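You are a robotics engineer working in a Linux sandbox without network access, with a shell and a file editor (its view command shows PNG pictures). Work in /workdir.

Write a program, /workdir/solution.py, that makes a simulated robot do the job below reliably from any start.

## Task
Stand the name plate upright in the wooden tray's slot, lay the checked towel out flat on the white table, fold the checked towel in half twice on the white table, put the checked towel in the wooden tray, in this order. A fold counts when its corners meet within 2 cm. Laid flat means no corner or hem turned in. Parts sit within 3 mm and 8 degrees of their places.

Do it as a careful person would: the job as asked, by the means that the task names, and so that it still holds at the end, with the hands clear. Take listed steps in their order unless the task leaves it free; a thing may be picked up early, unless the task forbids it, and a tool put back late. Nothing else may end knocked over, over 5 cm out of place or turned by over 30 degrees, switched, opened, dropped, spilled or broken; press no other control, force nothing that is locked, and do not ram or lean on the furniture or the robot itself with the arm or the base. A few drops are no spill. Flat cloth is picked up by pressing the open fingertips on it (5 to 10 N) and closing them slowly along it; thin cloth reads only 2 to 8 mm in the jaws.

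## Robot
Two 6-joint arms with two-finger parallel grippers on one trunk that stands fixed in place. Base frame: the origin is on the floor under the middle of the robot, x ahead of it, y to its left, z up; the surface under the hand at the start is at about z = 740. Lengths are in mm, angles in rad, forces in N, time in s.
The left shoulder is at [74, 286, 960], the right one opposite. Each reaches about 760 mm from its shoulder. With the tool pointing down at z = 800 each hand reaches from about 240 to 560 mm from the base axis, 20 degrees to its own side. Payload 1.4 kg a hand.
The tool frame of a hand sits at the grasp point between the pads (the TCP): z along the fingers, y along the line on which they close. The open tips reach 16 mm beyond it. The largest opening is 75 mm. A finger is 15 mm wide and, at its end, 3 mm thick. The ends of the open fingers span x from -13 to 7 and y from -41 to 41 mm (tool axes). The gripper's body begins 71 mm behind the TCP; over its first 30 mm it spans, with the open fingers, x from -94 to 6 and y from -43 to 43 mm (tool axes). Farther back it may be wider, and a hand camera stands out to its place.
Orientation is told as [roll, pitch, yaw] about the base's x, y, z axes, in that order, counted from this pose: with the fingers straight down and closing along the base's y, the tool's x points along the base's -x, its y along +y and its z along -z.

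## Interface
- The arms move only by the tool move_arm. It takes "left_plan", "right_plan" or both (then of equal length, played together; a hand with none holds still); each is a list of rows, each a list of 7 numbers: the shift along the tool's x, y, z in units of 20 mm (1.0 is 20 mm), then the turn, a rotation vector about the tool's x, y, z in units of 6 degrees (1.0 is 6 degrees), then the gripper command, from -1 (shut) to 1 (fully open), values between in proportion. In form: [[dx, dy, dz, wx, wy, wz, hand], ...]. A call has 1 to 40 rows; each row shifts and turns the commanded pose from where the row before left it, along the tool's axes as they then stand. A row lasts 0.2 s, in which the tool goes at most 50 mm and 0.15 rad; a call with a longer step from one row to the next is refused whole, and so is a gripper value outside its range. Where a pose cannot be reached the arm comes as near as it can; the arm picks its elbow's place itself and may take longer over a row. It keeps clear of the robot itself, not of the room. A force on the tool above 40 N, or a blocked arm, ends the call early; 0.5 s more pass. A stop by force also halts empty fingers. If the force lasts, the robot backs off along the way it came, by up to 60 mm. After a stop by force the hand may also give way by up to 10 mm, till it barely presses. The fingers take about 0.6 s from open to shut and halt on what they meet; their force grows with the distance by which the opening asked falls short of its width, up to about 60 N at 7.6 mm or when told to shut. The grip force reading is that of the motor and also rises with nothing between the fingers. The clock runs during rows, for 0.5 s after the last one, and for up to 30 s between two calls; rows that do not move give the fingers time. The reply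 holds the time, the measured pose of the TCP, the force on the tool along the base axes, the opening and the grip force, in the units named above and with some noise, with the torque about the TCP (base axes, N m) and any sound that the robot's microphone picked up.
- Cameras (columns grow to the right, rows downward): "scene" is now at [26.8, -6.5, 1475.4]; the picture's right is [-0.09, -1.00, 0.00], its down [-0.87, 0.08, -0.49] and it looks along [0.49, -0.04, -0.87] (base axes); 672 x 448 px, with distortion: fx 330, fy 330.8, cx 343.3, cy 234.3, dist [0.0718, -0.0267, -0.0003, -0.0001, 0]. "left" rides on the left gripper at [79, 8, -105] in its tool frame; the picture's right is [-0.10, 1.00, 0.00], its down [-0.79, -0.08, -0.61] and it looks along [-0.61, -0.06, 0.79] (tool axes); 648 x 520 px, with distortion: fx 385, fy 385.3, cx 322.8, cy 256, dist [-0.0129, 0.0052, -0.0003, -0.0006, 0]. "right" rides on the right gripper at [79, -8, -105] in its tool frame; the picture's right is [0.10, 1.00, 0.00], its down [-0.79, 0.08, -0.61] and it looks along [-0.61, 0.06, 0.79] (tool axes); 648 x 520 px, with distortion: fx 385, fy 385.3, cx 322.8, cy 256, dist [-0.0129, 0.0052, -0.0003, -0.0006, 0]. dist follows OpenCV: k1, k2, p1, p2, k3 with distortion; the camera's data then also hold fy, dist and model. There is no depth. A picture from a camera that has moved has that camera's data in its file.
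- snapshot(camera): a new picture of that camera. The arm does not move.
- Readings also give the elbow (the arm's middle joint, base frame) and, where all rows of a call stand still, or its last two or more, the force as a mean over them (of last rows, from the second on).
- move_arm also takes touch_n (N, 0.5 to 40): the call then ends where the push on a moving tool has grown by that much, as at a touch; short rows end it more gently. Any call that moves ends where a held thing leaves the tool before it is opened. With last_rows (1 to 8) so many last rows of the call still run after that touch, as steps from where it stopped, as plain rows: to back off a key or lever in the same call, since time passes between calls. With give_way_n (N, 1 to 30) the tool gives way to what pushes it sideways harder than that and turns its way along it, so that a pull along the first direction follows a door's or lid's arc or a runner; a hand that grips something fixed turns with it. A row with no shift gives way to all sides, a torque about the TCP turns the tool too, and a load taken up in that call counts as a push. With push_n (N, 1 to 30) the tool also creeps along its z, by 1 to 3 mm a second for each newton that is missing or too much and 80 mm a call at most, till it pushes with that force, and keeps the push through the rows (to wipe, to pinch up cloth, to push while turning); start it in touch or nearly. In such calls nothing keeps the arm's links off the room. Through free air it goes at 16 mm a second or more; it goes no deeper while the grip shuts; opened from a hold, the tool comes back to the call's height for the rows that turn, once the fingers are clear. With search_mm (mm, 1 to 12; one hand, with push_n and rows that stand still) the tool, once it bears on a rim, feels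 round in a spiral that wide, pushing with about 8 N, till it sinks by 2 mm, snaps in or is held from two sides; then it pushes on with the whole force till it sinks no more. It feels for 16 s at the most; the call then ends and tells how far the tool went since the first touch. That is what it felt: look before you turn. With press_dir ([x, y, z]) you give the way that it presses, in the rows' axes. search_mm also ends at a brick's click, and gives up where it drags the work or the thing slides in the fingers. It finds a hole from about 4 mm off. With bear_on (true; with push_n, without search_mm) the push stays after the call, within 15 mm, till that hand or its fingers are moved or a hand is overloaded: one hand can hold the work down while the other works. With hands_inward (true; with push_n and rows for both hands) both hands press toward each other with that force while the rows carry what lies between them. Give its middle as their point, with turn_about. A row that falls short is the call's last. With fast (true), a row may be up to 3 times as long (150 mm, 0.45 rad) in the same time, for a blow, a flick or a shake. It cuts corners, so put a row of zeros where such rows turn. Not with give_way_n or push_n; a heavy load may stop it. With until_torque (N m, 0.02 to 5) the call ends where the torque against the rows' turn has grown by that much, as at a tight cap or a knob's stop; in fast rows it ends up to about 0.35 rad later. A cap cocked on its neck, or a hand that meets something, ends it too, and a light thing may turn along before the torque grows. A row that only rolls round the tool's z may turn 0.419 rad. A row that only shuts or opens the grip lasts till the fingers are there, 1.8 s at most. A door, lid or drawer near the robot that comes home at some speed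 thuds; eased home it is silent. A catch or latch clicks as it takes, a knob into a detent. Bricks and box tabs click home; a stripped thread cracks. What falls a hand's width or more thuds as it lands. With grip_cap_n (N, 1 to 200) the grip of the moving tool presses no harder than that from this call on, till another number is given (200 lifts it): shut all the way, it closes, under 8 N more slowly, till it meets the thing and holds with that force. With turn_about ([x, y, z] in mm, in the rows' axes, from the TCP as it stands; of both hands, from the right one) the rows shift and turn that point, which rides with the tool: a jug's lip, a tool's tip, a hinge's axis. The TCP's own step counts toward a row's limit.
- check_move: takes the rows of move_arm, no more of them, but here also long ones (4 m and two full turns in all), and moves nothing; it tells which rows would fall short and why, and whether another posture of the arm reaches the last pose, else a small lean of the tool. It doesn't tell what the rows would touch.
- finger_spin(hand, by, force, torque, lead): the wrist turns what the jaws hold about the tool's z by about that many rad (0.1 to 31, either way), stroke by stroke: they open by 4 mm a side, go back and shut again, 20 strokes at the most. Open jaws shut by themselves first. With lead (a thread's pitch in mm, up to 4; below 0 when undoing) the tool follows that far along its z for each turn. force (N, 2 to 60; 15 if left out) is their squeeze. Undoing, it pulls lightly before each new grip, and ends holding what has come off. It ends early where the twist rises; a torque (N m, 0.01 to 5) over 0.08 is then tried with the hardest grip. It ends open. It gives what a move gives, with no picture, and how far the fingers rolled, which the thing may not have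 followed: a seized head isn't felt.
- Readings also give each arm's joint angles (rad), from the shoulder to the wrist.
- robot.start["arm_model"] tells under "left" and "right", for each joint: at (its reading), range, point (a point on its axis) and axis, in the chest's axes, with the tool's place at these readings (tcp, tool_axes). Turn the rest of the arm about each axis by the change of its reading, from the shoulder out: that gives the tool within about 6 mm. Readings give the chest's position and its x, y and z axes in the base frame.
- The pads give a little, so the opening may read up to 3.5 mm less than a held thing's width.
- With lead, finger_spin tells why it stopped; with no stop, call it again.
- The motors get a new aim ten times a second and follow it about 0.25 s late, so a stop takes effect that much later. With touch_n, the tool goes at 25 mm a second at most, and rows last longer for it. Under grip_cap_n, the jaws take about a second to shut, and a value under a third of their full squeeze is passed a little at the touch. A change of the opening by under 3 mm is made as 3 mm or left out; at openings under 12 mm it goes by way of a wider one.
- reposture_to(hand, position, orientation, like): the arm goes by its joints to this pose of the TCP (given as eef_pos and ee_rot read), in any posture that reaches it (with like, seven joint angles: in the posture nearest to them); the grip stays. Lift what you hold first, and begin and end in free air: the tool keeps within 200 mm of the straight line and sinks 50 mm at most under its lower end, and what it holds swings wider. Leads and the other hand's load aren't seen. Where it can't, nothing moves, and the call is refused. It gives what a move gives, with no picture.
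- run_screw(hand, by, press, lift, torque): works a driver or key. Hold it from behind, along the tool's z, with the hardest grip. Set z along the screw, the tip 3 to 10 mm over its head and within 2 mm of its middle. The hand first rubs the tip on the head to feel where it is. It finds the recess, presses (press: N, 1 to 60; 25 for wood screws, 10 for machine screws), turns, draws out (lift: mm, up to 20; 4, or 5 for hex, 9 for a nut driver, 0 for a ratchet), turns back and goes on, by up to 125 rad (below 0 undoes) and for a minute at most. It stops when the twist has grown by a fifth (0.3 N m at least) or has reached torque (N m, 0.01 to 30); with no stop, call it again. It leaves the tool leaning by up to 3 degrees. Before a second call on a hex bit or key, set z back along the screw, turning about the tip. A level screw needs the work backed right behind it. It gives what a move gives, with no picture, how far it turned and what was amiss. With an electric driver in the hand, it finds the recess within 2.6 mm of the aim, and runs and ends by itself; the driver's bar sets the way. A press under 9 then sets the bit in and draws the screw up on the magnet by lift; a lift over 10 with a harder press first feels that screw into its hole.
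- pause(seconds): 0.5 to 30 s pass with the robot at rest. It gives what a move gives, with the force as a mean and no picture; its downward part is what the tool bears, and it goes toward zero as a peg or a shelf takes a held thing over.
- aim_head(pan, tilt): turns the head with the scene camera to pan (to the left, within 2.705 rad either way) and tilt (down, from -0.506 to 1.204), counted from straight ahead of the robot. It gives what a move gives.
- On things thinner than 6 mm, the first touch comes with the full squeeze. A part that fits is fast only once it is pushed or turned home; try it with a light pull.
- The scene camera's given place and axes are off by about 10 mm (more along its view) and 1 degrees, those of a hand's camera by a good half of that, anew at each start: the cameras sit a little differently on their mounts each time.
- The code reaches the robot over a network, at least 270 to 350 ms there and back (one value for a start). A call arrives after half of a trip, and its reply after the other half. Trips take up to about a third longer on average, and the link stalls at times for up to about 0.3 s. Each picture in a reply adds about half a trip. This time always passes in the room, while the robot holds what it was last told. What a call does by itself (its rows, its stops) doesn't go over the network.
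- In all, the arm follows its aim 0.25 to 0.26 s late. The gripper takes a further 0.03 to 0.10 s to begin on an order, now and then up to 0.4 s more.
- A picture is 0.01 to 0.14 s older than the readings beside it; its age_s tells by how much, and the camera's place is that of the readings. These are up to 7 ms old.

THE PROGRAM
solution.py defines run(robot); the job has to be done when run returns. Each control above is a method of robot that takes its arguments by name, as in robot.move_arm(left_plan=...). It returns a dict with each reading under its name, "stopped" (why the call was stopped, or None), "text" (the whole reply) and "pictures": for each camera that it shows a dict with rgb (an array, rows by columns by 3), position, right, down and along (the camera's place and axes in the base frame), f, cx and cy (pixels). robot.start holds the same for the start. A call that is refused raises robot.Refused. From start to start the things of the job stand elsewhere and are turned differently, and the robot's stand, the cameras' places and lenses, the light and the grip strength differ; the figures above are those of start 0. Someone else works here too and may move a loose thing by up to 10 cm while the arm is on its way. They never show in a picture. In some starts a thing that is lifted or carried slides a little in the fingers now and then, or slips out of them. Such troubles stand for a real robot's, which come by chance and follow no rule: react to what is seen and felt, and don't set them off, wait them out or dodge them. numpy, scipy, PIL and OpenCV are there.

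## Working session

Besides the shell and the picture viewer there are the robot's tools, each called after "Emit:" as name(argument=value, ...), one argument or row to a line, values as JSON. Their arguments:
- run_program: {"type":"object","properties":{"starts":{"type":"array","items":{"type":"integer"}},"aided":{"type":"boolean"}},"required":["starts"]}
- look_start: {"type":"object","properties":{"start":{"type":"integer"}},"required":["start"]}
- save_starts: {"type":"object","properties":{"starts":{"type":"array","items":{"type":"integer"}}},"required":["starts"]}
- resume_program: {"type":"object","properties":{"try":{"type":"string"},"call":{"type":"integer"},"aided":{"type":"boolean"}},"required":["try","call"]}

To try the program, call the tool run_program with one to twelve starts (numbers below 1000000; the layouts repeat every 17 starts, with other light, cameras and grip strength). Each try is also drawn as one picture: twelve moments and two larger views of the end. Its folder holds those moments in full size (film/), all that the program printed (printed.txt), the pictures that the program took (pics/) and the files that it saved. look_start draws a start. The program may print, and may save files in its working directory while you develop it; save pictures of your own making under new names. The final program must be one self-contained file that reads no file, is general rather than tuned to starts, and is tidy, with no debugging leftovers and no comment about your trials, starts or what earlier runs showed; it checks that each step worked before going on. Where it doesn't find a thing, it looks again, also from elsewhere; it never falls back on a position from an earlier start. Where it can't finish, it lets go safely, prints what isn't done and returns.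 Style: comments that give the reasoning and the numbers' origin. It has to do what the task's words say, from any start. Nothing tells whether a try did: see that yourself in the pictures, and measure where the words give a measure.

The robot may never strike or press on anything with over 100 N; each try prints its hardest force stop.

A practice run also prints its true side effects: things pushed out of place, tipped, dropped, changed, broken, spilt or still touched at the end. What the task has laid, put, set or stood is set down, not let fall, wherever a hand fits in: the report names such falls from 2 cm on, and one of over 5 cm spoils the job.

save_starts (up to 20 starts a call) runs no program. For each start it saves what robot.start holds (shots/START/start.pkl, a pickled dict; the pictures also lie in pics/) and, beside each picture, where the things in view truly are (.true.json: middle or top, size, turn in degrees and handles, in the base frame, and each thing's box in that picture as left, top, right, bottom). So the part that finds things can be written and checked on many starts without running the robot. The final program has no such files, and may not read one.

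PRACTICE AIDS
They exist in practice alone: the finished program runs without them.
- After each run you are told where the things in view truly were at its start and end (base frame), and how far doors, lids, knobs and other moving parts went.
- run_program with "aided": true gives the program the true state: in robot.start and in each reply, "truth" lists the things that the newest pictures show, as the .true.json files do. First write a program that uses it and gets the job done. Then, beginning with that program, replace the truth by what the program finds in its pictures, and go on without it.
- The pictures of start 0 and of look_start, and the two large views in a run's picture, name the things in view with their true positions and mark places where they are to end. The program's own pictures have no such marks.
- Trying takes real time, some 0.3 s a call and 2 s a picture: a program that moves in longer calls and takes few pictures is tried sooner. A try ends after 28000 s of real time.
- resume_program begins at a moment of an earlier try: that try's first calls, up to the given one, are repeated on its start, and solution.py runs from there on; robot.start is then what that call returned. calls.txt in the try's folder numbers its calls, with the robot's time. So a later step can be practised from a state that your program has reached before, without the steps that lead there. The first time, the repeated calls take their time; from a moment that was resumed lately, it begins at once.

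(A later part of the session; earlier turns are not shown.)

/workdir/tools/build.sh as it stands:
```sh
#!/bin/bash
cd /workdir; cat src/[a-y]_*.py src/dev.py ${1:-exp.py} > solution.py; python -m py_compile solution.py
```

```bash
cd /workdir; cat src/l_flat.py src/m_fold.py src/dev.py
```

```text
# ---------------------------------------------------------------- step 2: laying the towel flat

def corner_spot(frame, toward):
    """The grip at a corner, for the one of its two hems that runs more nearly toward that heading."""
    axis = int(np.sin(toward - frame[2] - np.pi / 4) > 0)
    return Spot(out_of(frame, np.roll(HEM_GRIP, axis)), frame[2] + np.pi / 2 * (1 - axis), frame[2] + np.pi / 4)


def clean_corners(sheets):
    return [corner.frame for sheet in sheets for corner in sheet.corners if corner.flaw < CLEAN]


def hem_spots(sheet, k, insets):
    """The two grips on the hem that starts at corner k, and how far apart they are on the cloth.
    A flap that is turned in may reach 30 mm farther than it shows."""
    first, last = HEM_GRIP[0] + insets + 30 * (insets > 0)
    span = TOWEL[k % 2] - first - last
    frames = sheet.frames(out_of(CORNERS[k], vec((first, HEM_GRIP[1]), (first + span, HEM_GRIP[1])))) + (0, 0, CORNERS[k][2])
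    lean = LEAN * (norm(frames[0, :2] - frames[1, :2]) < WIDE_SPAN + 50)
    return [Spot(frame[:2], frame[2] + np.pi / 2, frame[2] + turn, lean)
            for frame, turn in zip(frames, (np.pi / 4, 3 * np.pi / 4))], span


class Flattening(ClothHands):
    """Looks, does what helps most, and looks again."""

    def run(self):
        self.before, self.stalls, fetched = np.inf, 0, False       # before: the faults before the last pass
        for _ in range(30):
            top = self.look()
            sheets = top.sheets()
            dev_state(self.body, sheets)
            try:
                if not top.cloth.any():
                    raise Lost
                if sheets and self.stalls < 2 and (result := self.improve(sheets, fetched)):
                    if result == "flat":
                        return sheets[0]
                else:
                    self.before, self.stalls = np.inf, 0
                    self.open_up(top, sheets, fetched)
                fetched = False
            except OutOfReach as lost:
                blame(lost)
                self.put_down()
                self.stalls += fetched
                fetched = True
                self.fetch(self.look())
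            except Lost as lost:
                blame(lost)
                self.put_down()
                self.stalls += 1
        raise Trouble("the towel does not lie flat")

    def improve(self, sheets, fetched):
        """One step with a towel that shows some of a hem: returns "flat", "tried", or None if there is too little."""
        sheet, near = sheets[0], self.room()[0]
        faults, before, self.before = sheet.faults().sum(), self.before, np.inf
        flawed = {k for k in range(4) if sheet.corners[k].flaw > CLEAN}
        if faults <= 6:
            for k in sorted(flawed | {sheet.white_corner(), (sheet.white_corner() + 2) % 4}):
                state = self.brush(sheet, k)
                if state != "open":
                    self.turn_over(sheet, k - k % 2) if state == "tucked" else self.hem_pass(sheet, k - k % 2, vec(0, 0))
                    return "tried"
            if faults <= 1 + len(flawed) and sheet.slack() < 12:
                if min(corner.frame[0] for corner in sheet.corners) < near:
                    raise OutOfReach
                return "flat"
        options = []
        for part in sheets[:2]:
            for k in (0, 2):
                insets = part.insets(k)
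                spots, span = hem_spots(part, k, insets)
                run = spots[1].point - spots[0].point
                if min(span, norm(run)) >= LEAN_SPAN and abs(run[0]) < 1.4 * abs(run[1]):
                    reached = self.within_reach(by_hand(spots))
                    if reached or not fetched:
                        options.append((span + 50 * reached - 0.1 * spots[0].point[0], part, k, insets))
        if not options:
            return None
        _, part, k, insets = max(options, key=lambda option: option[0])
        print("  hem", k, insets)
        stalled = faults > 0.75 * before
        if stalled and part is sheet and not insets.any():
            self.turn_over(sheet, 2 - k)
        else:
            self.stalls = self.stalls + 1 if stalled else self.stalls * (before == np.inf)
            self.hem_pass(part, k, insets)
            self.before = faults
        return "tried"

    def fetch(self, top):
        """Drags the towel within better reach, or back from over the table's edge. Fingertips that only press leave no crease."""
        if not top.cloth.any():
            return
        points, (near, _, y) = top.inner(1), self.room()
        middle, front = points.mean(0), points[:, 0].min()
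        shift = vec(near + 35 - front if front < near + 8 else max(415 - middle[0], max(near - 30, 245) - front), y - middle[1])
        shift[1] *= min(1, 40 / abs(shift[1] + 1e-9)) if top.share() < 0.45 and abs(shift[1]) < 330 else 1
        print("  fetch", shift)
        point = points[np.linalg.norm(points - middle - 50 * unit(shift), axis=1).argmin()]
        hand = self.nearer_hand(point + shift / 2)
        try:
            poses = [self.pinch_pose(hand, Spot(place, self.azimuth(hand, point) + np.pi / 2, self.azimuth(hand, point)), 60)
                     for place in (point, point + shift)]
        except OutOfReach:
            return
        self.hover({hand: poses[0]}, 60, opening(LAYERS_MM))
        self.body.move({hand: [(p - (self.press_depth(hand, p) - 6) * UP, R) for p, R in poses] +
                        [(poses[1][0] + 60 * UP, poses[1][1])]}, step=12)

    def inspect(self, hand, top, point, inward):
        """Looks closely at an end of the towel. Returns the frame of an open corner there, or None, and the view."""
        close = self.peer({hand: Spot(point, self.azimuth(hand, point) + np.pi / 2, inward)}, 70)[hand]
        frames = [frame for frame in clean_corners(close.sheets()) if norm(out_of(frame, (28, 28)) - point) < 60]
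        return min(frames, key=lambda frame: norm(frame[:2] - point), default=None), close

    def take_end(self, hand, top, ends):
        """Pinches the first of these ends that proves to be an open corner, or else the first within reach."""
        plain = None
        for end in ends:
            point = top.within(end, 40)
            inward = heading(point - end)
            try:
                frame, close = self.inspect(hand, top, point, inward)
            except OutOfReach:
                continue
            if frame is not None:       # the hem whose grip turns the wrist least
                ahead = self.azimuth(hand, point) - SIDE[hand] * 0.3
                print("  corner")
                return self.pinch({hand: corner_spot(frame, ahead if np.cos(ahead - frame[2] - np.pi / 4) > 0 else ahead + np.pi)})
            shift, likeness = top.offset(close, point, vec(0, 0), 70, 18)
            if plain is None and likeness > 0.6:
                plain = Spot(point + shift, inward + wrap(close.grain(point + shift) - inward, np.pi / 2), inward)
        if plain is None:
            raise OutOfReach
        if not self.within_reach({hand: plain}):
            plain = plain._replace(closing=plain.closing + np.pi / 2)
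        self.pinch({hand: plain})

    def open_up(self, top, sheets, fetched):
        """From a heap to a roughly spread towel. It hangs from one corner and is laid down toward that
        hand's side; the other hand takes the end that trails, which is a corner or near one."""
        hand, other = OTHER[self.station.near], self.station.near
        middle, side = top.inner(1).mean(0), SIDE[hand]
        if middle[0] > 475 and not fetched:
            raise OutOfReach
        corners = sorted((frame[:2] for frame in clean_corners(sheets)), key=lambda tip: -side * tip[1])
        self.take_end(hand, top, (corners + top.ends(lambda points: np.linalg.norm(points - middle, axis=1), 3))[:4])
        x = max(self.room()[0] + 130, 400)
        way = glide(vec(x, -side * 40), vec(x, side * 460), TABLE_Z + 515, LOW_Z)[:5]
        self.carry({hand: [(at_height(self.body.tip(hand), 900), self.inward(hand))] +
                    [(tip, -side * np.pi / 2) for tip in [way[0] + 15 * UP] + way[1:]]})
        for last in (False, True):
            top = self.look()
            dev_state(self.body, top.sheets())
            try:
                if not top.cloth.any():
                    raise Lost
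                self.take_end(other, top, top.ends(lambda points: -side * points[:, 1], 1))
                break
            except Lost:
                if last:
                    raise
                self.hover({other: self.body.pose(other)}, 50, 1.0)
        self.spread()
        if self.swap():
            self.spread()
        self.let_go(list(self.holds))

    def spread(self):
        """Stretches what the two hands hold and lays it down so that the free side, which comes out best, is the near one."""
        near, _, y = self.room(norm(TOWEL) / 2 + 15)
        span, end = self.stretch(vec(430, y, 1060), 500, both(-90)), max(near + 330, 565)
        self.carry_pair(glide(vec(end - 335, y), vec(end, y), 1050, TABLE_Z + 35), span, both(-90))

    def swap(self):
        """Held along its diagonal, the towel shows a third corner, from which a hem runs to each hand.
        The hand on the shorter hem then takes that corner instead: now the two hold a long hem."""
        top = self.look()
        sheets = top.sheets()
        dev_state(self.body, sheets)
        for frame in clean_corners(sheets):
            tips = {hand: into(frame, self.body.tip(hand)) for hand in HANDS}
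            if all(-50 < tip.min() < 110 and tip.max() > 170 for tip in tips.values()):
                hand = min(HANDS, key=lambda h: tips[h].max())
                print("  swap", hand, tips)
                self.let_go([hand])
                frame = self.inspect(hand, top, out_of(frame, (28, 28)), frame[2] + np.pi / 4)[0]
                if frame is not None:
                    self.pinch({hand: corner_spot(frame, heading(self.body.tip(OTHER[hand])[:2] - frame[:2]))})
                return frame is not None
        return False

    def hem_pass(self, sheet, k, insets):
        """Lifts the towel by a long hem, so that whatever is turned in can fall open, and lays it down with the
        same face up: going away from the robot (way = 1) if that is the far hem."""
        spots, span = hem_spots(sheet, k, insets)
        hands = by_hand(spots)
        self.take(hands, sheet.top)
        near, far, y = self.room()
        way = 1 if hands["left"] is spots[1] else -1
        inward, y = both(-90 - 45 * way), y + way * (insets[0] - insets[1]) / 2
        high = TABLE_Z + 17 + min(np.hypot(TOWEL[1] - HEM_GRIP[1], insets.max()), 380)
        span = self.stretch(vec(450, y, high + 15), span + 12, inward)
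        end = max(near + 275, 525) if way > 0 else max(near + 80, 325)
        start = end - 330 if way > 0 else min(far - 60, 700)
        self.carry_pair(glide(vec(start, y), vec(end, y), high, STRIP_Z), span, inward)
        self.set_down(vec(way, 0, 0))

    def set_down(self, out):
        """Lets go of a hem. The strip beyond the fingers hangs along them, so they swing
        outward first: it then lands pointing outward instead of being tucked under."""
        body, goals = self.body, {}
        for hand, hold in self.holds.items():
            p, R = body.aim(hand)
            tips = p + TIP * R[:, 2], at_height(p + TIP * R[:, 2] + 13 * out, LOW_Z)
            for tilt in np.radians((35, 25, 15)):
                axes = rot(tilt * np.cross(out, UP)) @ tool_down(yaw_of(R), hold.lean)
                poses = [(tip - TIP * axes[:, 2], axes) for tip in tips]
                if hand not in goals and all(body.arm[hand].fits(*pose) for pose in poses):
                    goals[hand] = poses
        if goals:
            body.move(goals, step=20, by_joints=True)
        self.release(dict.fromkeys(HANDS, 32 * out))

    def brush(self, sheet, k):
        """Looks closely at corner k. A small flap is too light to fall open, so the shut fingers stroke it
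        outward and press it down. Returns "open", "brushed" or, if that didn't help, "tucked" (under)."""
        frame, body = sheet.corners[k].frame, self.body
        inward = frame[2] + np.pi / 4
        spot = Spot(out_of(frame, (16, 16)), inward, inward)
        hand = self.nearer_hand(spot.point - sheet.place(TOWEL / 2))
        shifts, views = self.match({hand: spot}, sheet.top)
        before = sheet.tip_ink(k, views[hand], shifts[hand])
        if before > 0.7:
            return "open"
        p, R = self.pinch_pose(hand, shifted(spot, shifts[hand] - 10 * along(inward)[:2]), 60)
        inside = p + 65 * along(inward)
        body.move({hand: (inside + 45 * UP, R)}, grip=-1.0, rest=1)
        body.move({hand: [(inside + 5 * UP, R), (p + 5 * UP, R), (p - 10 * UP, R), (p + 30 * UP, R)]}, step=9)
        close = self.peer({hand: shifted(spot, shifts[hand])}, 30)[hand]
        after = sheet.tip_ink(k, close, sheet.top.offset(close, spot.point, shifts[hand], 70, 14)[0])
        return "tucked" if after < min(before + 0.15, 0.35) else "brushed"

    def turn_over(self, sheet, hem):
        """What is tucked under stays so however the towel is laid down. A fold off the middle brings the
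        underside of that hem into the open, 100 mm wide; a pass from there leaves the towel turned over."""
        near = self.room()[0]
        way = 1 if sheet.place(vec(TOWEL[0] / 2, hem * TOWEL[1] / 2))[0] > sheet.place(TOWEL / 2)[0] else -1
        print("  turn over", hem, way)
        self.fold_along(sheet, TOWEL[1] / 2 + 50 * (1 - hem), way, max(near + 225, 490) if way > 0 else max(near + 50, 310))
        top = self.look()
        reds = top.reds()
        sheets = top.sheets(reds[way * reds[:, 0] < (way * reds[:, 0]).min() + 70]) if len(reds) else []
        dev_state(self.body, sheets)
        if not sheets:
            raise Lost
        sheet = sheets[0]
        hem = min((0, 2), key=lambda k: np.abs(sheet.on_cloth[:, 1] - k * TOWEL[1] / 2).mean())
        insets = sheet.insets(hem)
        for k in range(2):
            if insets[k] <= 3 * CHECK and (sheet.corners[hem + k].flaw > CLEAN or hem + k == sheet.white_corner()):
                self.brush(sheet, hem + k)
                insets[k] = 0
        if hem_spots(sheet, hem, insets)[1] >= LEAN_SPAN:
            self.hem_pass(sheet, hem, insets)


# ---------------------------------------------------------------- steps 3 and 4: folding, and into the tray

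FOLDED = {1: TOWEL * (1, 0.5), 2: TOWEL / 2}


class Folding(ClothHands):
    """A flap flipped over by its corners keeps the creases of the pinch. So each fold is made by lifting the
    towel by the fold line and laying it down trailing; the corners then miss by twice the pinch's error."""

    def run(self, folds=0):
        for _ in range(10):
            try:
                if folds == 0:
                    self.fold_along(Flattening(self.station).run(), TOWEL[1] / 2, -1, max(self.room()[0] + 60, 340))
                else:
                    top, frame = self.packet(FOLDED[folds])
                    if frame is None:
                        folds = 0
                        continue
                    if folds == 2:
                        return self.stow(top, frame)
                    self.fold_across(top, frame)
                folds += 1
            except Lost as lost:
                blame(lost)
                self.put_down()
        raise Trouble("the towel is not folded")

    def packet(self, size):
        """The view and the frame, x along its length, of the folded towel; None for the frame if it isn't of that
        size. Corners that miss by 20 mm make it 10 mm wider across the fold."""
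        top = self.look()
        sheets = top.sheets()
        if not sheets:
            return top, None
        frame, seen = sheets[0].outline()
        if seen[0] < seen[1]:
            frame, seen = frame + (0, 0, np.pi / 2), seen[::-1]
        dev_fold(self.body, frame, seen, sheets[0])
        return top, frame if (np.abs(seen - size) < 16).all() else None

    def take_layers(self, hand, spot, top):
        """A single layer reads 2.6 mm at the most in the jaws."""
        self.take({hand: spot}, top, LAYERS_MM)
        if self.body.width(hand) < 2.75:
            self.release({hand: np.zeros(3)}, jaws=LAYERS_MM)
            raise Lost

    def fold_across(self, top, frame):
        """One hand takes both layers in the middle, and turns the fold toward the robot."""
        hand, ahead = self.nearer_hand(frame), wrap(frame[2] + np.pi / 2, np.pi)
        self.take_layers(hand, Spot(frame[:2], frame[2], ahead), top)
        near, _, y = self.room(FOLDED[2][1] / 2 + 70)
        end, height = vec(max(near + 70, 345), y), TABLE_Z + FOLDED[2][0]
        above, way = at_height(frame, height + 30), glide(end + (FOLDED[2][0] + 55, 0), end, height + 10, LOW_Z)
        self.carry({hand: [(above, ahead)] + [(tip, -SIDE[hand] * np.pi / 2) for tip in [above, way[0] + 15 * UP] + way]}, step=20)
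        self.release({hand: vec(-LAYERS_MM / 2, 0, 0)}, jaws=LAYERS_MM)

    def stow(self, top, frame):
        """The hand on the tray's side takes all four layers behind the second fold, and lays them into the tray."""
        hand, ahead, tray = self.station.near, wrap(frame[2], np.pi), self.station.tray
        self.take_layers(hand, Spot(frame[:2] - (FOLDED[2][0] / 2) * along(ahead)[:2], ahead, ahead), top)
        hanging = FOLDED[2][0] - 30
        way = glide(out_of(tray, (TRAY_HALF[0] + 5, 0)), out_of(tray, (-85, 0)), RIM_Z + hanging - 5, TRAY_FLOOR + 16)
        self.carry({hand: [(at_height(frame, RIM_Z + hanging + 50), ahead)] + [(tip, tray[2]) for tip in [way[0] + 55 * UP] + way]}, step=20)
        self.release({hand: -10 * along(tray[2])}, TRAY_FLOOR + 6, 0.0)
        self.look()
        dev_fold(self.body, tray, vec(0, 0), None)


# ---- development aids
import time as _time, pickle as _pickle
np.set_printoptions(precision=1, suppress=True, linewidth=220)
rad = np.radians
import builtins as _b
say = _b.print
if __name__ == '<run_path>':
    def print(*a, **k):
        with open('log.txt', 'a') as f: _b.print(*a, **k, file=f)


class Spy:
    def __init__(self, robot, verbose=True):
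        self._r = robot; self.start = robot.start; self.Refused = robot.Refused; self.n = 0; self.truth = robot.start.get('truth'); self.v = verbose
        self.log = []
        self.last = robot.start

    def __getattr__(self, name):
        f = getattr(self._r, name)
        def call(**k):
            t0 = _time.time()
            r = f(**k); self.n += 1
            if r.get('truth'): self.truth = r['truth']
            if 'left_eef_pos' in r: self.last = r
            if name == 'snapshot':
                rec = dict(pic=r['pictures'][k['camera']], truth=r.get('truth'), cam=k['camera'], state={a: b for a, b in self.last.items() if a not in ('pictures', 'text', 'truth', 'arm_model')})
                rec['pic'] = dict(rec['pic']); rec['png'] = cv2.imencode('.png', rec['pic'].pop('rgb')[:, :, ::-1])[1].tobytes()
                _pickle.dump(rec, open('s%03d_%s.pkl' % (self.n, k['camera']), 'wb'))
                if self.v: print('#%d snap %s' % (self.n, k['camera']))
            elif name == 'move_arm' and self.v:
                s = ''
                for h in HANDS:
                    if h + '_plan' in k:
                        s += ' %s n%d p%s r%s F%s w%.1f g%.0f' % (h[0], len(k[h + '_plan']), np.array(r[h + '_eef_pos']), np.degrees(r[h + '_ee_rot']), np.array(r[h + '_wrist_force']), r[h + '_grip_width'], r[h + '_grip_force'])
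                extra = [l for l in r['text'].split('\n') if not l.startswith(('stopped', 'time', 'left_', 'right_', 'left joints', 'right joints', 'chest', 'head'))]
                print('#%d t%.1f%s %s %s real %.1f' % (self.n, r['time'], s, (r['stopped'] or '')[:90], extra or '', _time.time() - t0))
            return r
        return call

    def thing(self, name):
        for t in self.truth or []:
            if t['name'] == name: return t


def dev_pinch(body, h, pose, felt=(0, 0, 0, 0)):
    t = body.robot.thing('checked towel'); p = pose[0] + TIP * pose[1][:, 2]
    d = np.linalg.norm(np.array(t['own_corners'])[:, :2] - p[:2], axis=1) if t else np.zeros(1)
    print('#%d %s %d,%d y%d w%.1f c%d d%.0f r%.1f M%.2f z%.0f F%.0f' % (body.robot.n, h[0], p[0], p[1], np.degrees(wrap(heading(pose[1][:, 1]) - np.pi / 2)), body.width(h), d.argmin(), d.min(), *felt))


def dev_state(body, sheets):
    t = body.robot.thing('checked towel'); s = sheets[0] if sheets else None
    print('#%d t%.0f open %s' % (body.robot.n, body.now['time'], t and '%s(%s)' % (t['lies_open'], ','.join('%d' % (c[2] - 741) for c in t['own_corners']))), [len(x.members) for x in sheets[:3]],
          s and '%s faults %d slack %.0f' % (' '.join('%.2f' % c.flaw for c in s.corners), s.faults().sum(), s.slack()))
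    if body.now['time'] > LIMIT: raise Trouble('time')


def dev_fold(body, frame, seen, sheet):
    t = body.robot.thing('checked towel'); c = np.array(t['own_corners']) if t else np.zeros((4, 3))
    print('#%d t%.0f FOLD' % (body.robot.n, body.now['time']), frame[:2].round(), np.degrees(frame[2]).round(), seen.round(), sheet and len(sheet.members), 'true',
          ' '.join('%d,%d,%d' % (*into(frame, q), q[2] - 741) for q in c), 'gaps', [int(norm(c[a] - c[b])) for a, b in ((0, 1), (2, 3), (0, 3), (1, 2), (0, 2), (1, 3))])


LIMIT = 1e9


def resumed(robot, cal):
    r = Spy(robot, False); s = Station.__new__(Station); b = s.body = Body.__new__(Body); s.robot = b.robot = r
    b.now = r.pause(seconds=0.5); A = np.array
    b.arm = {h: Arm(ARM_MODEL[h], A(b.now["chest position"], float)) for h in HANDS}
    for h in HANDS: b.arm[h].error = A(cal['error'][h])
    b.grip = {h: 1.0 if b.width(h) > 60 else opening(b.width(h)) if b.width(h) > 8 else -1.0 for h in HANDS}
    b.told = {h: b.reading(h) for h in HANDS}
    b.mount = {c: A(m) for c, m in cal['mount'].items()}; b.seat = {h: (A(p), A(R)) for h, (p, R) in cal['seat'].items()}
    s.tray, s.table, s.near = A(cal['tray']), tuple(A(cal['table'])), 'right'
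    save_cal(s)
    return r, s


def save_cal(s):
    _pickle.dump((s.tray, s.body.mount, {h: s.body.arm[h].error for h in HANDS}, s.table), open('cal.pkl', 'wb'))


def blame(e):
    import traceback
    print(type(e).__name__, ' '.join('%s:%d' % (x.name, x.lineno) for x in traceback.extract_tb(e.__traceback__)[1:]), e)


ARM_MODEL = {'left': {'at': [0.77405, 0.30491, 0.0, 1.56032, 1.27357, 1.57446, 0.77004], 'range': [[-2.58309, 3.01942], [-1.53589, 2.05949], [0.0, 0.0], [0.03491, 3.05433], [-1.53589, 1.53589], [0.03491, 3.10669], [-2.05949, 2.05949]], 'point': [[60.0, 300.0, -40.9], [74.3, 286.0, 0.0], [74.3, 286.0, 0.0], [131.0, 230.6, 251.8], [311.1, 54.5, 238.1], [339.5, 26.8, 164.2], [311.4, 54.4, 128.8]], 'axis': [[0.0, 0.0, -1.0], [0.6991, 0.715, 0.0], [0.0, 0.0, 0.0], [0.6991, 0.715, 0.0], [0.6991, 0.715, 0.0], [0.715, -0.6991, 0.0028], [-0.0046, -0.0007, 1.0]], 'slides': [False, False, False, False, False, False, False], 'tcp': [268.0, 54.7, -2.4], 'tool_axes': [[-1.0, 0.004, -0.0046], [0.004, 1.0, 0.0007], [0.0046, 0.0007, -1.0]]}, 'right': {'at': [0.46565, 0.14364, 0.0, 1.60727, 1.38876, 1.56661, 0.46408], 'range': [[-2.58309, 3.01942], [-1.53589, 2.05949], [0.0, 0.0], [0.03491, 3.05433], [-1.53589, 1.53589], [0.03491, 3.10669], [-2.05949, 2.05949]], 'point': [[60.0, -300.0, -40.9], [77.9, -291.0, 0.0], [77.9, -291.0, 0.0], [111.6, -274.0, 261.3], [336.6, -161.0, 276.4], [372.0, -143.2, 202.5], [336.7, -160.8, 167.1]], 'axis': [[0.0, 0.0, 1.0], [-0.4491, 0.8935, 0.0], [0.0, 0.0, 0.0], [-0.4491, 0.8935, 0.0], [-0.4491, 0.8935, 0.0], [-0.8935, -0.4491, -0.0021], [0.0, 0.0046, -1.0]], 'slides': [False, False, False, False, False, False, False], 'tcp': [292.7, -160.2, 36.1], 'tool_axes': [[-1.0, -0.0016, 0.0], [-0.0016, 1.0, 0.0046], [0.0, 0.0046, -1.0]]}}
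```

```bash
cd /workdir; cat src/d_towel.py; cat tmp/e.py; cat tools/v.sh; cat exp_cloth.py
```

```text
# ---------------------------------------------------------------- seeing the table and the towel

TABLE_SIZE = vec(590, 1070)       # as measured, like the towel's size
CHECK = 20.0                      # the towel is 22 by 16 checks
TOWEL = vec(440, 320)
CLOTH_Z = TABLE_Z + 1.5
RES = 2.0                         # mm a pixel in top views, about the scene camera's resolution


def level_grid(low, high):
    x, y = np.meshgrid(np.arange(low[0], high[0], RES), np.arange(low[1], high[1], RES), indexing="ij")
    return np.stack([x, y, np.full_like(x, CLOTH_Z)], -1)


def find_table(view, tray):
    """The table top's (low, high) corners. It stands square to the robot, so each edge is a line with a
    gradient nearly all along it. The stand hides the near edge, which follows from the depth."""
    grid = level_grid((200, -1100), (1100, 1100))
    x, y = grid[:, 0, 0], grid[0, :, 1]
    red, yellow = view.hues(0.5)
    layers = [sample(image, view.project(grid)) for image in (np.log(view.rgb[..., 1] + np.float32(10)), 3 * red, 3 * yellow)]

    def edges(axis, part):
        slopes = [ndimage.gaussian_filter(layer, np.roll((2, 6), axis), order=np.roll((1, 0), axis)) for layer in layers]
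        return np.percentile(np.linalg.norm(slopes, axis=0)[part], 20, axis=1 - axis)

    back = edges(0, np.s_[:, np.abs(y - tray[1] + np.sign(tray[1]) * 250) < 300]) * (np.abs(x - tray[0] - 300) < 180)
    far = x[np.argmax(back > 0.7 * back.max())]
    sides = edges(1, (x > far - 400) & (x < far - 15))
    pairs = sides * np.interp(y + TABLE_SIZE[1], y, ndimage.maximum_filter1d(sides, 21), right=0)
    right = y[np.argmax(pairs * (np.abs(y + TABLE_SIZE[1] / 2 - tray[1]) < TABLE_SIZE[1] / 2 - 70))]
    return vec(far - TABLE_SIZE[0], right), vec(far, right + TABLE_SIZE[1])


class Top:
    """The table from above, in units of the towel's red ink; the white checks look like the table."""

    def __init__(self, view, table, tray):
        self.low = table[0] - 30
        grid = level_grid(self.low, table[1] + 30)
        self.points, pixels = grid[..., :2], view.project(grid)
        behind = view.on_level(pixels, RIM_Z + 30)
        on_tray = [(np.abs(into(tray, p)) < TRAY_HALF + (25, 8)).all(-1) for p in (grid, behind)]
        self.seen = (view.inside(pixels, 2) & (sample(view.hidden().astype(np.float32), pixels) < 0.5) &
                     (sample(view.rgb[..., 0], pixels) > 28) & ~on_tray[0] & ~on_tray[1] &
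                     ((self.points > table[0] - 5) & (self.points < table[1] + 5)).all(-1))
        red = sample(view.hues(0.5)[0], pixels)
        # Against the table, log(R/G) measures 0.27 more on pink checks and 0.93 more on red ones.
        ink = np.interp(red - np.percentile(red[self.seen], 20), (0.03, 0.27, 0.5, 0.93), (0, 1, 1.5, 2))
        self.ink = (ink * self.seen).astype(np.float32)
        self.cloth = self.outline()

    def outline(self):
        """The patch that holds the most red checks, with the white ones filled in."""
        inked = cv2.morphologyEx((self.ink > 0.7).astype(np.uint8), cv2.MORPH_OPEN, np.ones((3, 3), np.uint8))
        closed = cv2.morphologyEx(inked, cv2.MORPH_CLOSE, cv2.getStructuringElement(cv2.MORPH_ELLIPSE, (21, 21)))
        labels, _ = ndimage.label(ndimage.binary_fill_holes(closed))
        reds = np.bincount(labels.ravel(), ((self.ink > 1.6) & (labels > 0)).ravel())
        return (labels == reds.argmax()) & (reds.max() > 100)

    def share(self):
        return self.cloth.sum() * RES ** 2 / TOWEL.prod()

    def at(self, points, image=None):
        image = self.ink if image is None else image.astype(np.float32)
        return sample(image, ((points - self.low) / RES)[..., ::-1])

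    def inner(self, depth):
        """The points that lie at least that deep inside the outline."""
        return self.points[cv2.distanceTransform(self.cloth.astype(np.uint8), cv2.DIST_L2, 5) * RES >= depth]

    def bare(self, clearance):
        """The points with nothing but table that far round them."""
        free = (self.seen & ~self.cloth).astype(np.uint8)
        return self.points[cv2.distanceTransform(free, cv2.DIST_L2, 5) * RES >= clearance]

    def offset(self, other, point, guess, radius, reach):
        """Where the cloth that lies round point here lies in the other view: the shift, within reach of
        guess, and how alike the two then look (0 to 1)."""
        half, more = int(radius / RES), int(reach / RES)
        patch, window = (point + cells((-n, -n), (n + 1, n + 1)) * RES for n in (half, half + more))
        ours, weight = self.at(patch), self.at(patch, self.seen) * (np.linalg.norm(patch - point, axis=-1) < radius)
        theirs, seen = other.at(window + guess), other.at(window + guess, other.seen)
        sums = [cv2.matchTemplate(np.float32(a * seen), np.float32(b * weight), cv2.TM_CCORR)
                for a, b in ((theirs, ours), (theirs ** 2, 1), (1, ours ** 2))]
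        likeness = sums[0] / np.sqrt(np.maximum(sums[1] * sums[2], 1.0))
        best = np.array(np.unravel_index(likeness.argmax(), likeness.shape))
        print("   offset", guess + (best - more) * RES, "%.2f" % likeness.max(), radius)
        return guess + (best - more) * RES, likeness.max()

    def within(self, tip, reach):
        """The point that lies deepest in the outline within reach of tip: at a corner, on its bisector."""
        depth = cv2.distanceTransform(self.cloth.astype(np.uint8), cv2.DIST_L2, 5)
        depth[np.linalg.norm(self.points - tip, axis=-1) > reach] = 0
        return self.points.reshape(-1, 2)[depth.argmax()] if depth.max() > 0 else tip

    def ends(self, worth, count):
        """The points of the towel, 90 mm or more apart, for which worth, a function of points, is highest."""
        points, found = self.inner(1), []
        while len(points) and len(found) < count:
            found.append(points[np.argmax(worth(points))])
            points = points[np.linalg.norm(points - found[-1], axis=1) > 90]
        return found

    def grain(self, point):
        """The heading of the threads round point, to a quarter turn: the checks' edges run along them."""
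        slopes = as_complex(np.stack(np.gradient(ndimage.gaussian_filter(self.ink, 1)), -1))
        slopes = slopes[self.seen & (np.linalg.norm(self.points - point, axis=-1) < 35)]
        return float(np.angle((np.abs(slopes) * np.exp(4j * np.angle(slopes))).sum()) / 4)

    def reds(self):
        """The middles of the red checks."""
        smooth = ndimage.gaussian_filter(self.ink, 4 / RES)
        peaks = self.points[(smooth == ndimage.maximum_filter(smooth, 9)) & (smooth > 1.35) & self.cloth]
        if not len(peaks):
            return peaks
        around = np.mgrid[-14:15:2, -14:15:2].reshape(2, -1).T
        around = around[np.linalg.norm(around, axis=1) < 15]
        for _ in range(3):
            weights = np.clip(self.at(peaks[:, None] + around) - 1.2, 1e-3, 0.5)
            peaks = peaks + weights @ around / weights.sum(1, keepdims=True)
        return peaks

    def sheets(self, reds=None):
        """The open parts of the towel, the largest first. Each starts from two red checks, if possible with a third at a right angle."""
        reds = self.reds() if reds is None else reds
        z = as_complex(reds)
        seeds, found, used = [], [], set()
        for i, j in zip(*np.nonzero(np.abs(np.abs(z - z[:, None]) - 2 * CHECK) < 5)):
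            step = z[j] - z[i]
            seeds.append((abs(abs(step) - 2 * CHECK) + min(np.abs(z - z[i] - 1j * step).min(), 8), i, np.angle(step)))
        for _, i, angle in sorted(seeds):
            if i not in used:
                found.append(Sheet(self, reds, i, angle))
                used.update(found[-1].members)
        found.sort(key=lambda sheet: -len(sheet.members))
        return [sheet for k, sheet in enumerate(found)
                if all(np.isin(sheet.members, larger.members).mean() < 0.5 for larger in found[:k])]


def as_complex(points):
    return np.asarray(points, float) @ (1, 1j)


def cells(low, high):
    return np.mgrid[low[0]:high[0], low[1]:high[1]].transpose(1, 2, 0)


def on_towel(points):
    return ((points > 0) & (points < TOWEL)).all(-1)


def worst(errors):
    return np.sqrt(np.mean(np.sort(errors)[..., -3:] ** 2, -1))


Corner = namedtuple("Corner", "flaw frame")       # frame: (x, y, yaw), with the cloth in its first quadrant
CORNERS = [vec(x * TOWEL[0], y * TOWEL[1], k * np.pi / 2) for k, (x, y) in enumerate(((0, 0), (1, 0), (1, 1), (0, 1)))]
ROUND_CORNER = (cells((-1, -1), (3, 3)).reshape(-1, 2) + 0.5) * CHECK      # 3 by 3 checks and the table next to them
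CLEAN = 0.36        # a corner that lies flat has a flaw of 0.05 to 0.3, one with a check missing over 0.55


class Sheet:
    """An open part of the towel, followed from red check to red check. Places on the cloth are
    counted in mm from corner 0, with x along a long hem."""

    def __init__(self, top, reds, seed, angle):
        self.top, self.turn = top, np.exp(1j * angle)
        self.members, self.on_cloth, self.on_table = [seed], np.zeros((1, 2)), reds[[seed]]
        steps = 2 * CHECK * np.array([(1, 0), (0, 1), (-1, 0), (0, -1)])
        while True:
            nexts, joined = np.unique((self.on_cloth[:, None] + steps).reshape(-1, 2), axis=0, return_counts=True)
            misses = as_complex(reds) - as_complex(self.place(nexts))[:, None]
            back = as_complex(self.on_table)[np.linalg.norm(nexts[:, None] - self.on_cloth, axis=-1).argmin(1)]
            misses /= np.exp(1j * np.angle(back - as_complex(self.place(nexts)) + 1e-9))[:, None]
            # A ridge brings the next check nearer, but hardly takes it aside.
            gaps = np.hypot(misses.real / np.where(misses.real > 0, 2.5, 1), misses.imag) / np.minimum(joined, 1.5)[:, None]
            gaps[:, self.members] = gaps[np.isin(as_complex(nexts), as_complex(self.on_cloth))] = np.inf
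            fits = gaps.min(1) < min(gaps.min() + 1.5, 5.5)       # the surest ones first
            if not fits.any():
                break
            self.members += list(gaps.argmin(1)[fits])
            self.on_cloth, self.on_table = np.vstack([self.on_cloth, nexts[fits]]), reds[self.members]
        self.find_hems()
        self.corners = [Corner(worst(self.errors(out_of(corner, ROUND_CORNER), ROUND_CORNER.min(1) > 0)),
                               self.frames(corner[:2]) + (0, 0, corner[2])) for corner in CORNERS]

    def frames(self, points):
        """Where these places of the cloth lie and how it is turned there: a rigid fit to the checks near each."""
        m, z, q = as_complex(self.on_cloth), as_complex(self.on_table), as_complex(points)[..., None]
        squares = np.abs(q - m) ** 2
        wide, close = (np.exp((squares.min(-1, keepdims=True) - squares) / (2 * s * s)) for s in (70, 25))
        wide, close = wide / wide.sum(-1, keepdims=True), close / close.sum(-1, keepdims=True)
        turn = (wide * (z - (wide @ z)[..., None]) * np.conj(m - (wide @ m)[..., None])).sum(-1) + 20 * self.turn
        place = close @ z + turn / np.abs(turn) * (q[..., 0] - close @ m)
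        return np.stack([place.real, place.imag, np.angle(turn)], -1)

    def place(self, points):
        return self.frames(points)[..., :2]

    def pattern(self, points):
        """Two sets of stripes add up to 0 (white), 1 (pink) or 2 (red)."""
        return (np.abs(wrap(points - self.on_cloth[0], 2 * CHECK)) < CHECK / 2).sum(-1)

    def find_hems(self):
        """Lays the towel's rectangle at the place that looks most like a corner and takes in most checks."""
        options = []
        for turn in np.arange(4) * np.pi / 2:
            tips = (self.on_cloth[:, None] - out_of(vec(0, 0, turn), (cells((0, 0), (2, 2)) + 0.5) * CHECK).reshape(-1, 2))
            tips = tips.reshape(-1, 2)
            flaws = worst(self.errors(tips[:, None] + out_of(vec(0, 0, turn), ROUND_CORNER), ROUND_CORNER.min(1) > 0))
            for k in np.argsort(flaws)[:4]:
                for frame in (np.r_[tips[k], turn], np.r_[out_of(np.r_[tips[k], turn], (TOWEL[1], 0)), turn + np.pi / 2]):
                    checks = into(frame, self.on_cloth)       # in doubt, the hem that shows more is the long one
                    options.append((on_towel(checks).sum() - 30 * min(flaws[k], 0.5) - flaws[k] + np.ptp(checks[:, 0]) / 1e4, frame))
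        frame = max(options, key=lambda option: option[0])[1]
        self.on_cloth, self.turn = into(frame, self.on_cloth).round(), self.turn * np.exp(1j * frame[2])

    def errors(self, points, inside):
        """How far the ink at these places is from the expected one; a check that is missing is off by 1 or 2."""
        places = self.place(points)
        return np.where(self.top.at(places, self.top.seen) > 0.5,
                        np.abs(self.top.at(places) - self.pattern(points) * inside), 0.6)

    def faults(self):
        """For each of the towel's checks, whether it is not where it belongs."""
        checks = (cells((0, 0), np.int32(TOWEL / CHECK)) + 0.5) * CHECK
        return self.errors(checks, 1) > 0.6

    def insets(self, k):
        """How far from its two ends the hem that starts at corner k first lies open for three checks, on bare table."""
        count = int(TOWEL[k % 2] / CHECK)
        checks = (cells((0, -1), (count, 3)) + 0.5) * CHECK
        good = (self.errors(out_of(CORNERS[k], checks), checks[..., 1] > 0) < 0.6).all(1)
        starts = np.flatnonzero(np.convolve(good, np.ones(3), "valid") == 3)
        return CHECK * (vec(starts[0], count - 3 - starts[-1]) if len(starts) else vec(count, count))

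    def scale(self):
        """How large a mm of flat cloth shows, along and across: the camera's calibration leaves about 2 percent."""
        steps, runs = self.on_cloth[:, None] - self.on_cloth, np.linalg.norm(self.on_table[:, None] - self.on_table, axis=-1)
        return vec(*(np.median(np.r_[runs[(steps == step).all(-1)] / (2 * CHECK), 1.0]) for step in 2 * CHECK * np.eye(2)))

    def slack(self):
        """By how much the shortest of the four hems is too short: ridges take that up."""
        tips = np.array([corner.frame[:2] for corner in self.corners])
        return float(np.max(np.tile(TOWEL * self.scale(), 2) - np.linalg.norm(np.roll(tips, -1, 0) - tips, axis=1)))

    def white_corner(self):
        return int(np.argmin([self.pattern(out_of(corner, (CHECK / 2, CHECK / 2))) for corner in CORNERS]))

    def tip_ink(self, k, close, shift):
        """How much ink a close view shows at the tip of corner k, against the same piece of each hem two checks on."""
        tip, shares = cells((2, -4), (16, 5)).reshape(-1, 2) * 2 + 1.0, []
        for order in (1, -1):
            pieces = (out_of(CORNERS[k], (tip + (on, 0))[:, ::order]) for on in (0, 2 * CHECK))
            ours, usual = (close.at(self.place(piece) + shift).sum() for piece in pieces)
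            shares.append(ours / max(usual, 10))
        print("   nick", k, "%.2f %.2f" % tuple(shares))
        return np.mean(shares)

    def outline(self):
        """The frame (x, y, yaw) in the middle of all that shows ink, and its size along and across the checks."""
        frame = self.frames(self.on_cloth.mean(0))
        points = into(frame, self.top.points[self.top.cloth & (self.top.ink > 0.6)])
        low, high = np.percentile(points, (0.2, 99.8), axis=0)
        return np.r_[out_of(frame, (low + high) / 2), frame[2]], (high - low + RES) / self.scale()
def run(robot):
    r,s=resumed(robot,CAL); f=Folding(s); b=s.body
    JAWS=V.get('jaws',44); OFF=V.get('off',8.8); AHEAD=V.get('ahead',0); out=[]; W=V.get('way',-1)
    try:
        top,frame=f.packet(FOLDED[1])
        hand, ahead = f.nearer_hand(frame), wrap(frame[2] + np.pi / 2, np.pi)
        point=frame[:2]+(-W*OFF*along(ahead+np.pi/2)+AHEAD*along(ahead))[:2]+V.get('shift',(-2,-2))
        spot=Spot(point, frame[2], ahead)
        p,R=pose=f.pinch_pose(hand,spot,30)
        f.hover({hand:pose},25,opening(JAWS))
        d=V.get('press',f.press_depth(hand,p))
        b.move({hand:[(p+12*UP,R),(p-d*UP,R)]},step=9,rest=1); f.level([hand])
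        b.jaws([hand],-1.0,rows=V.get('rows',int(JAWS/8)))
        b.jaws([hand],-1.0,rows=1,rest=1); out.append(b.width(hand))
        for k,(w,dx,dz) in enumerate(V.get('regrip',[(26,18,-4),(26,-36,-4)])):
            if b.width(hand)<4.5 and not V.get('always'): break
            b.look(hand)
            b.move({hand:(p+4*UP,R)},step=9); b.jaws([hand],opening(w),rows=2,rest=1)
            b.move({hand:[(p+6*UP+dx*along(ahead),R),(p+dz*UP+dx*along(ahead),R)]},step=9); p=p+dx*along(ahead)
            b.jaws([hand],-1.0,rows=3,rest=3); out.append(b.width(hand))
        f.holds[hand]=Hold(ahead-yaw_of(R),0.0); b.look(hand); point=p[:2]
        x=420; height=TABLE_Z+232; run=V.get('run',275); y0=(-20 if W>0 else 220)
        way = glide(vec(x,y0),vec(x,y0+W*run), height, LOW_Z)
        if V.get('steep'): way=[np.r_[x,y0+W*a,TABLE_Z+z] for a,z in V['steep']]
        f.carry({hand:[(at_height(point,height+15),ahead),(way[0]+15*UP,0.0)]},step=20); b.now=r.pause(seconds=1.5); b.look(hand); b.look('scene'); out.append(b.width(hand))
        f.carry({hand: [(tip, 0.0) for tip in way]}, step=V.get('step',20)); b.look(hand)
        f.release({hand: vec(0,W*V.get('slide',JAWS / 2), 0)}, jaws=JAWS,press=V.get('rp',1.0)); b.look(hand)
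        f.packet(FOLDED[2])
    except Exception as e: blame(e); say(repr(e))
    say(V,out,open('log.txt').read().split('\n')[-2])
#!/bin/bash
cd /workdir; (cat tmp/cal$1.py; echo "V=dict($2)"; cat tmp/e.py) > exp.py; tools/build.sh
def run(robot):
    r=Spy(robot,False); s=Station(r); s.survey(); s.feel_table(); save_cal(s); f=Folding(s)
    try: f.run(); say('done',s.body.now['time'])
    except Exception as e: blame(e); say('not done', repr(e)); f.put_down()
LIMIT=520
```

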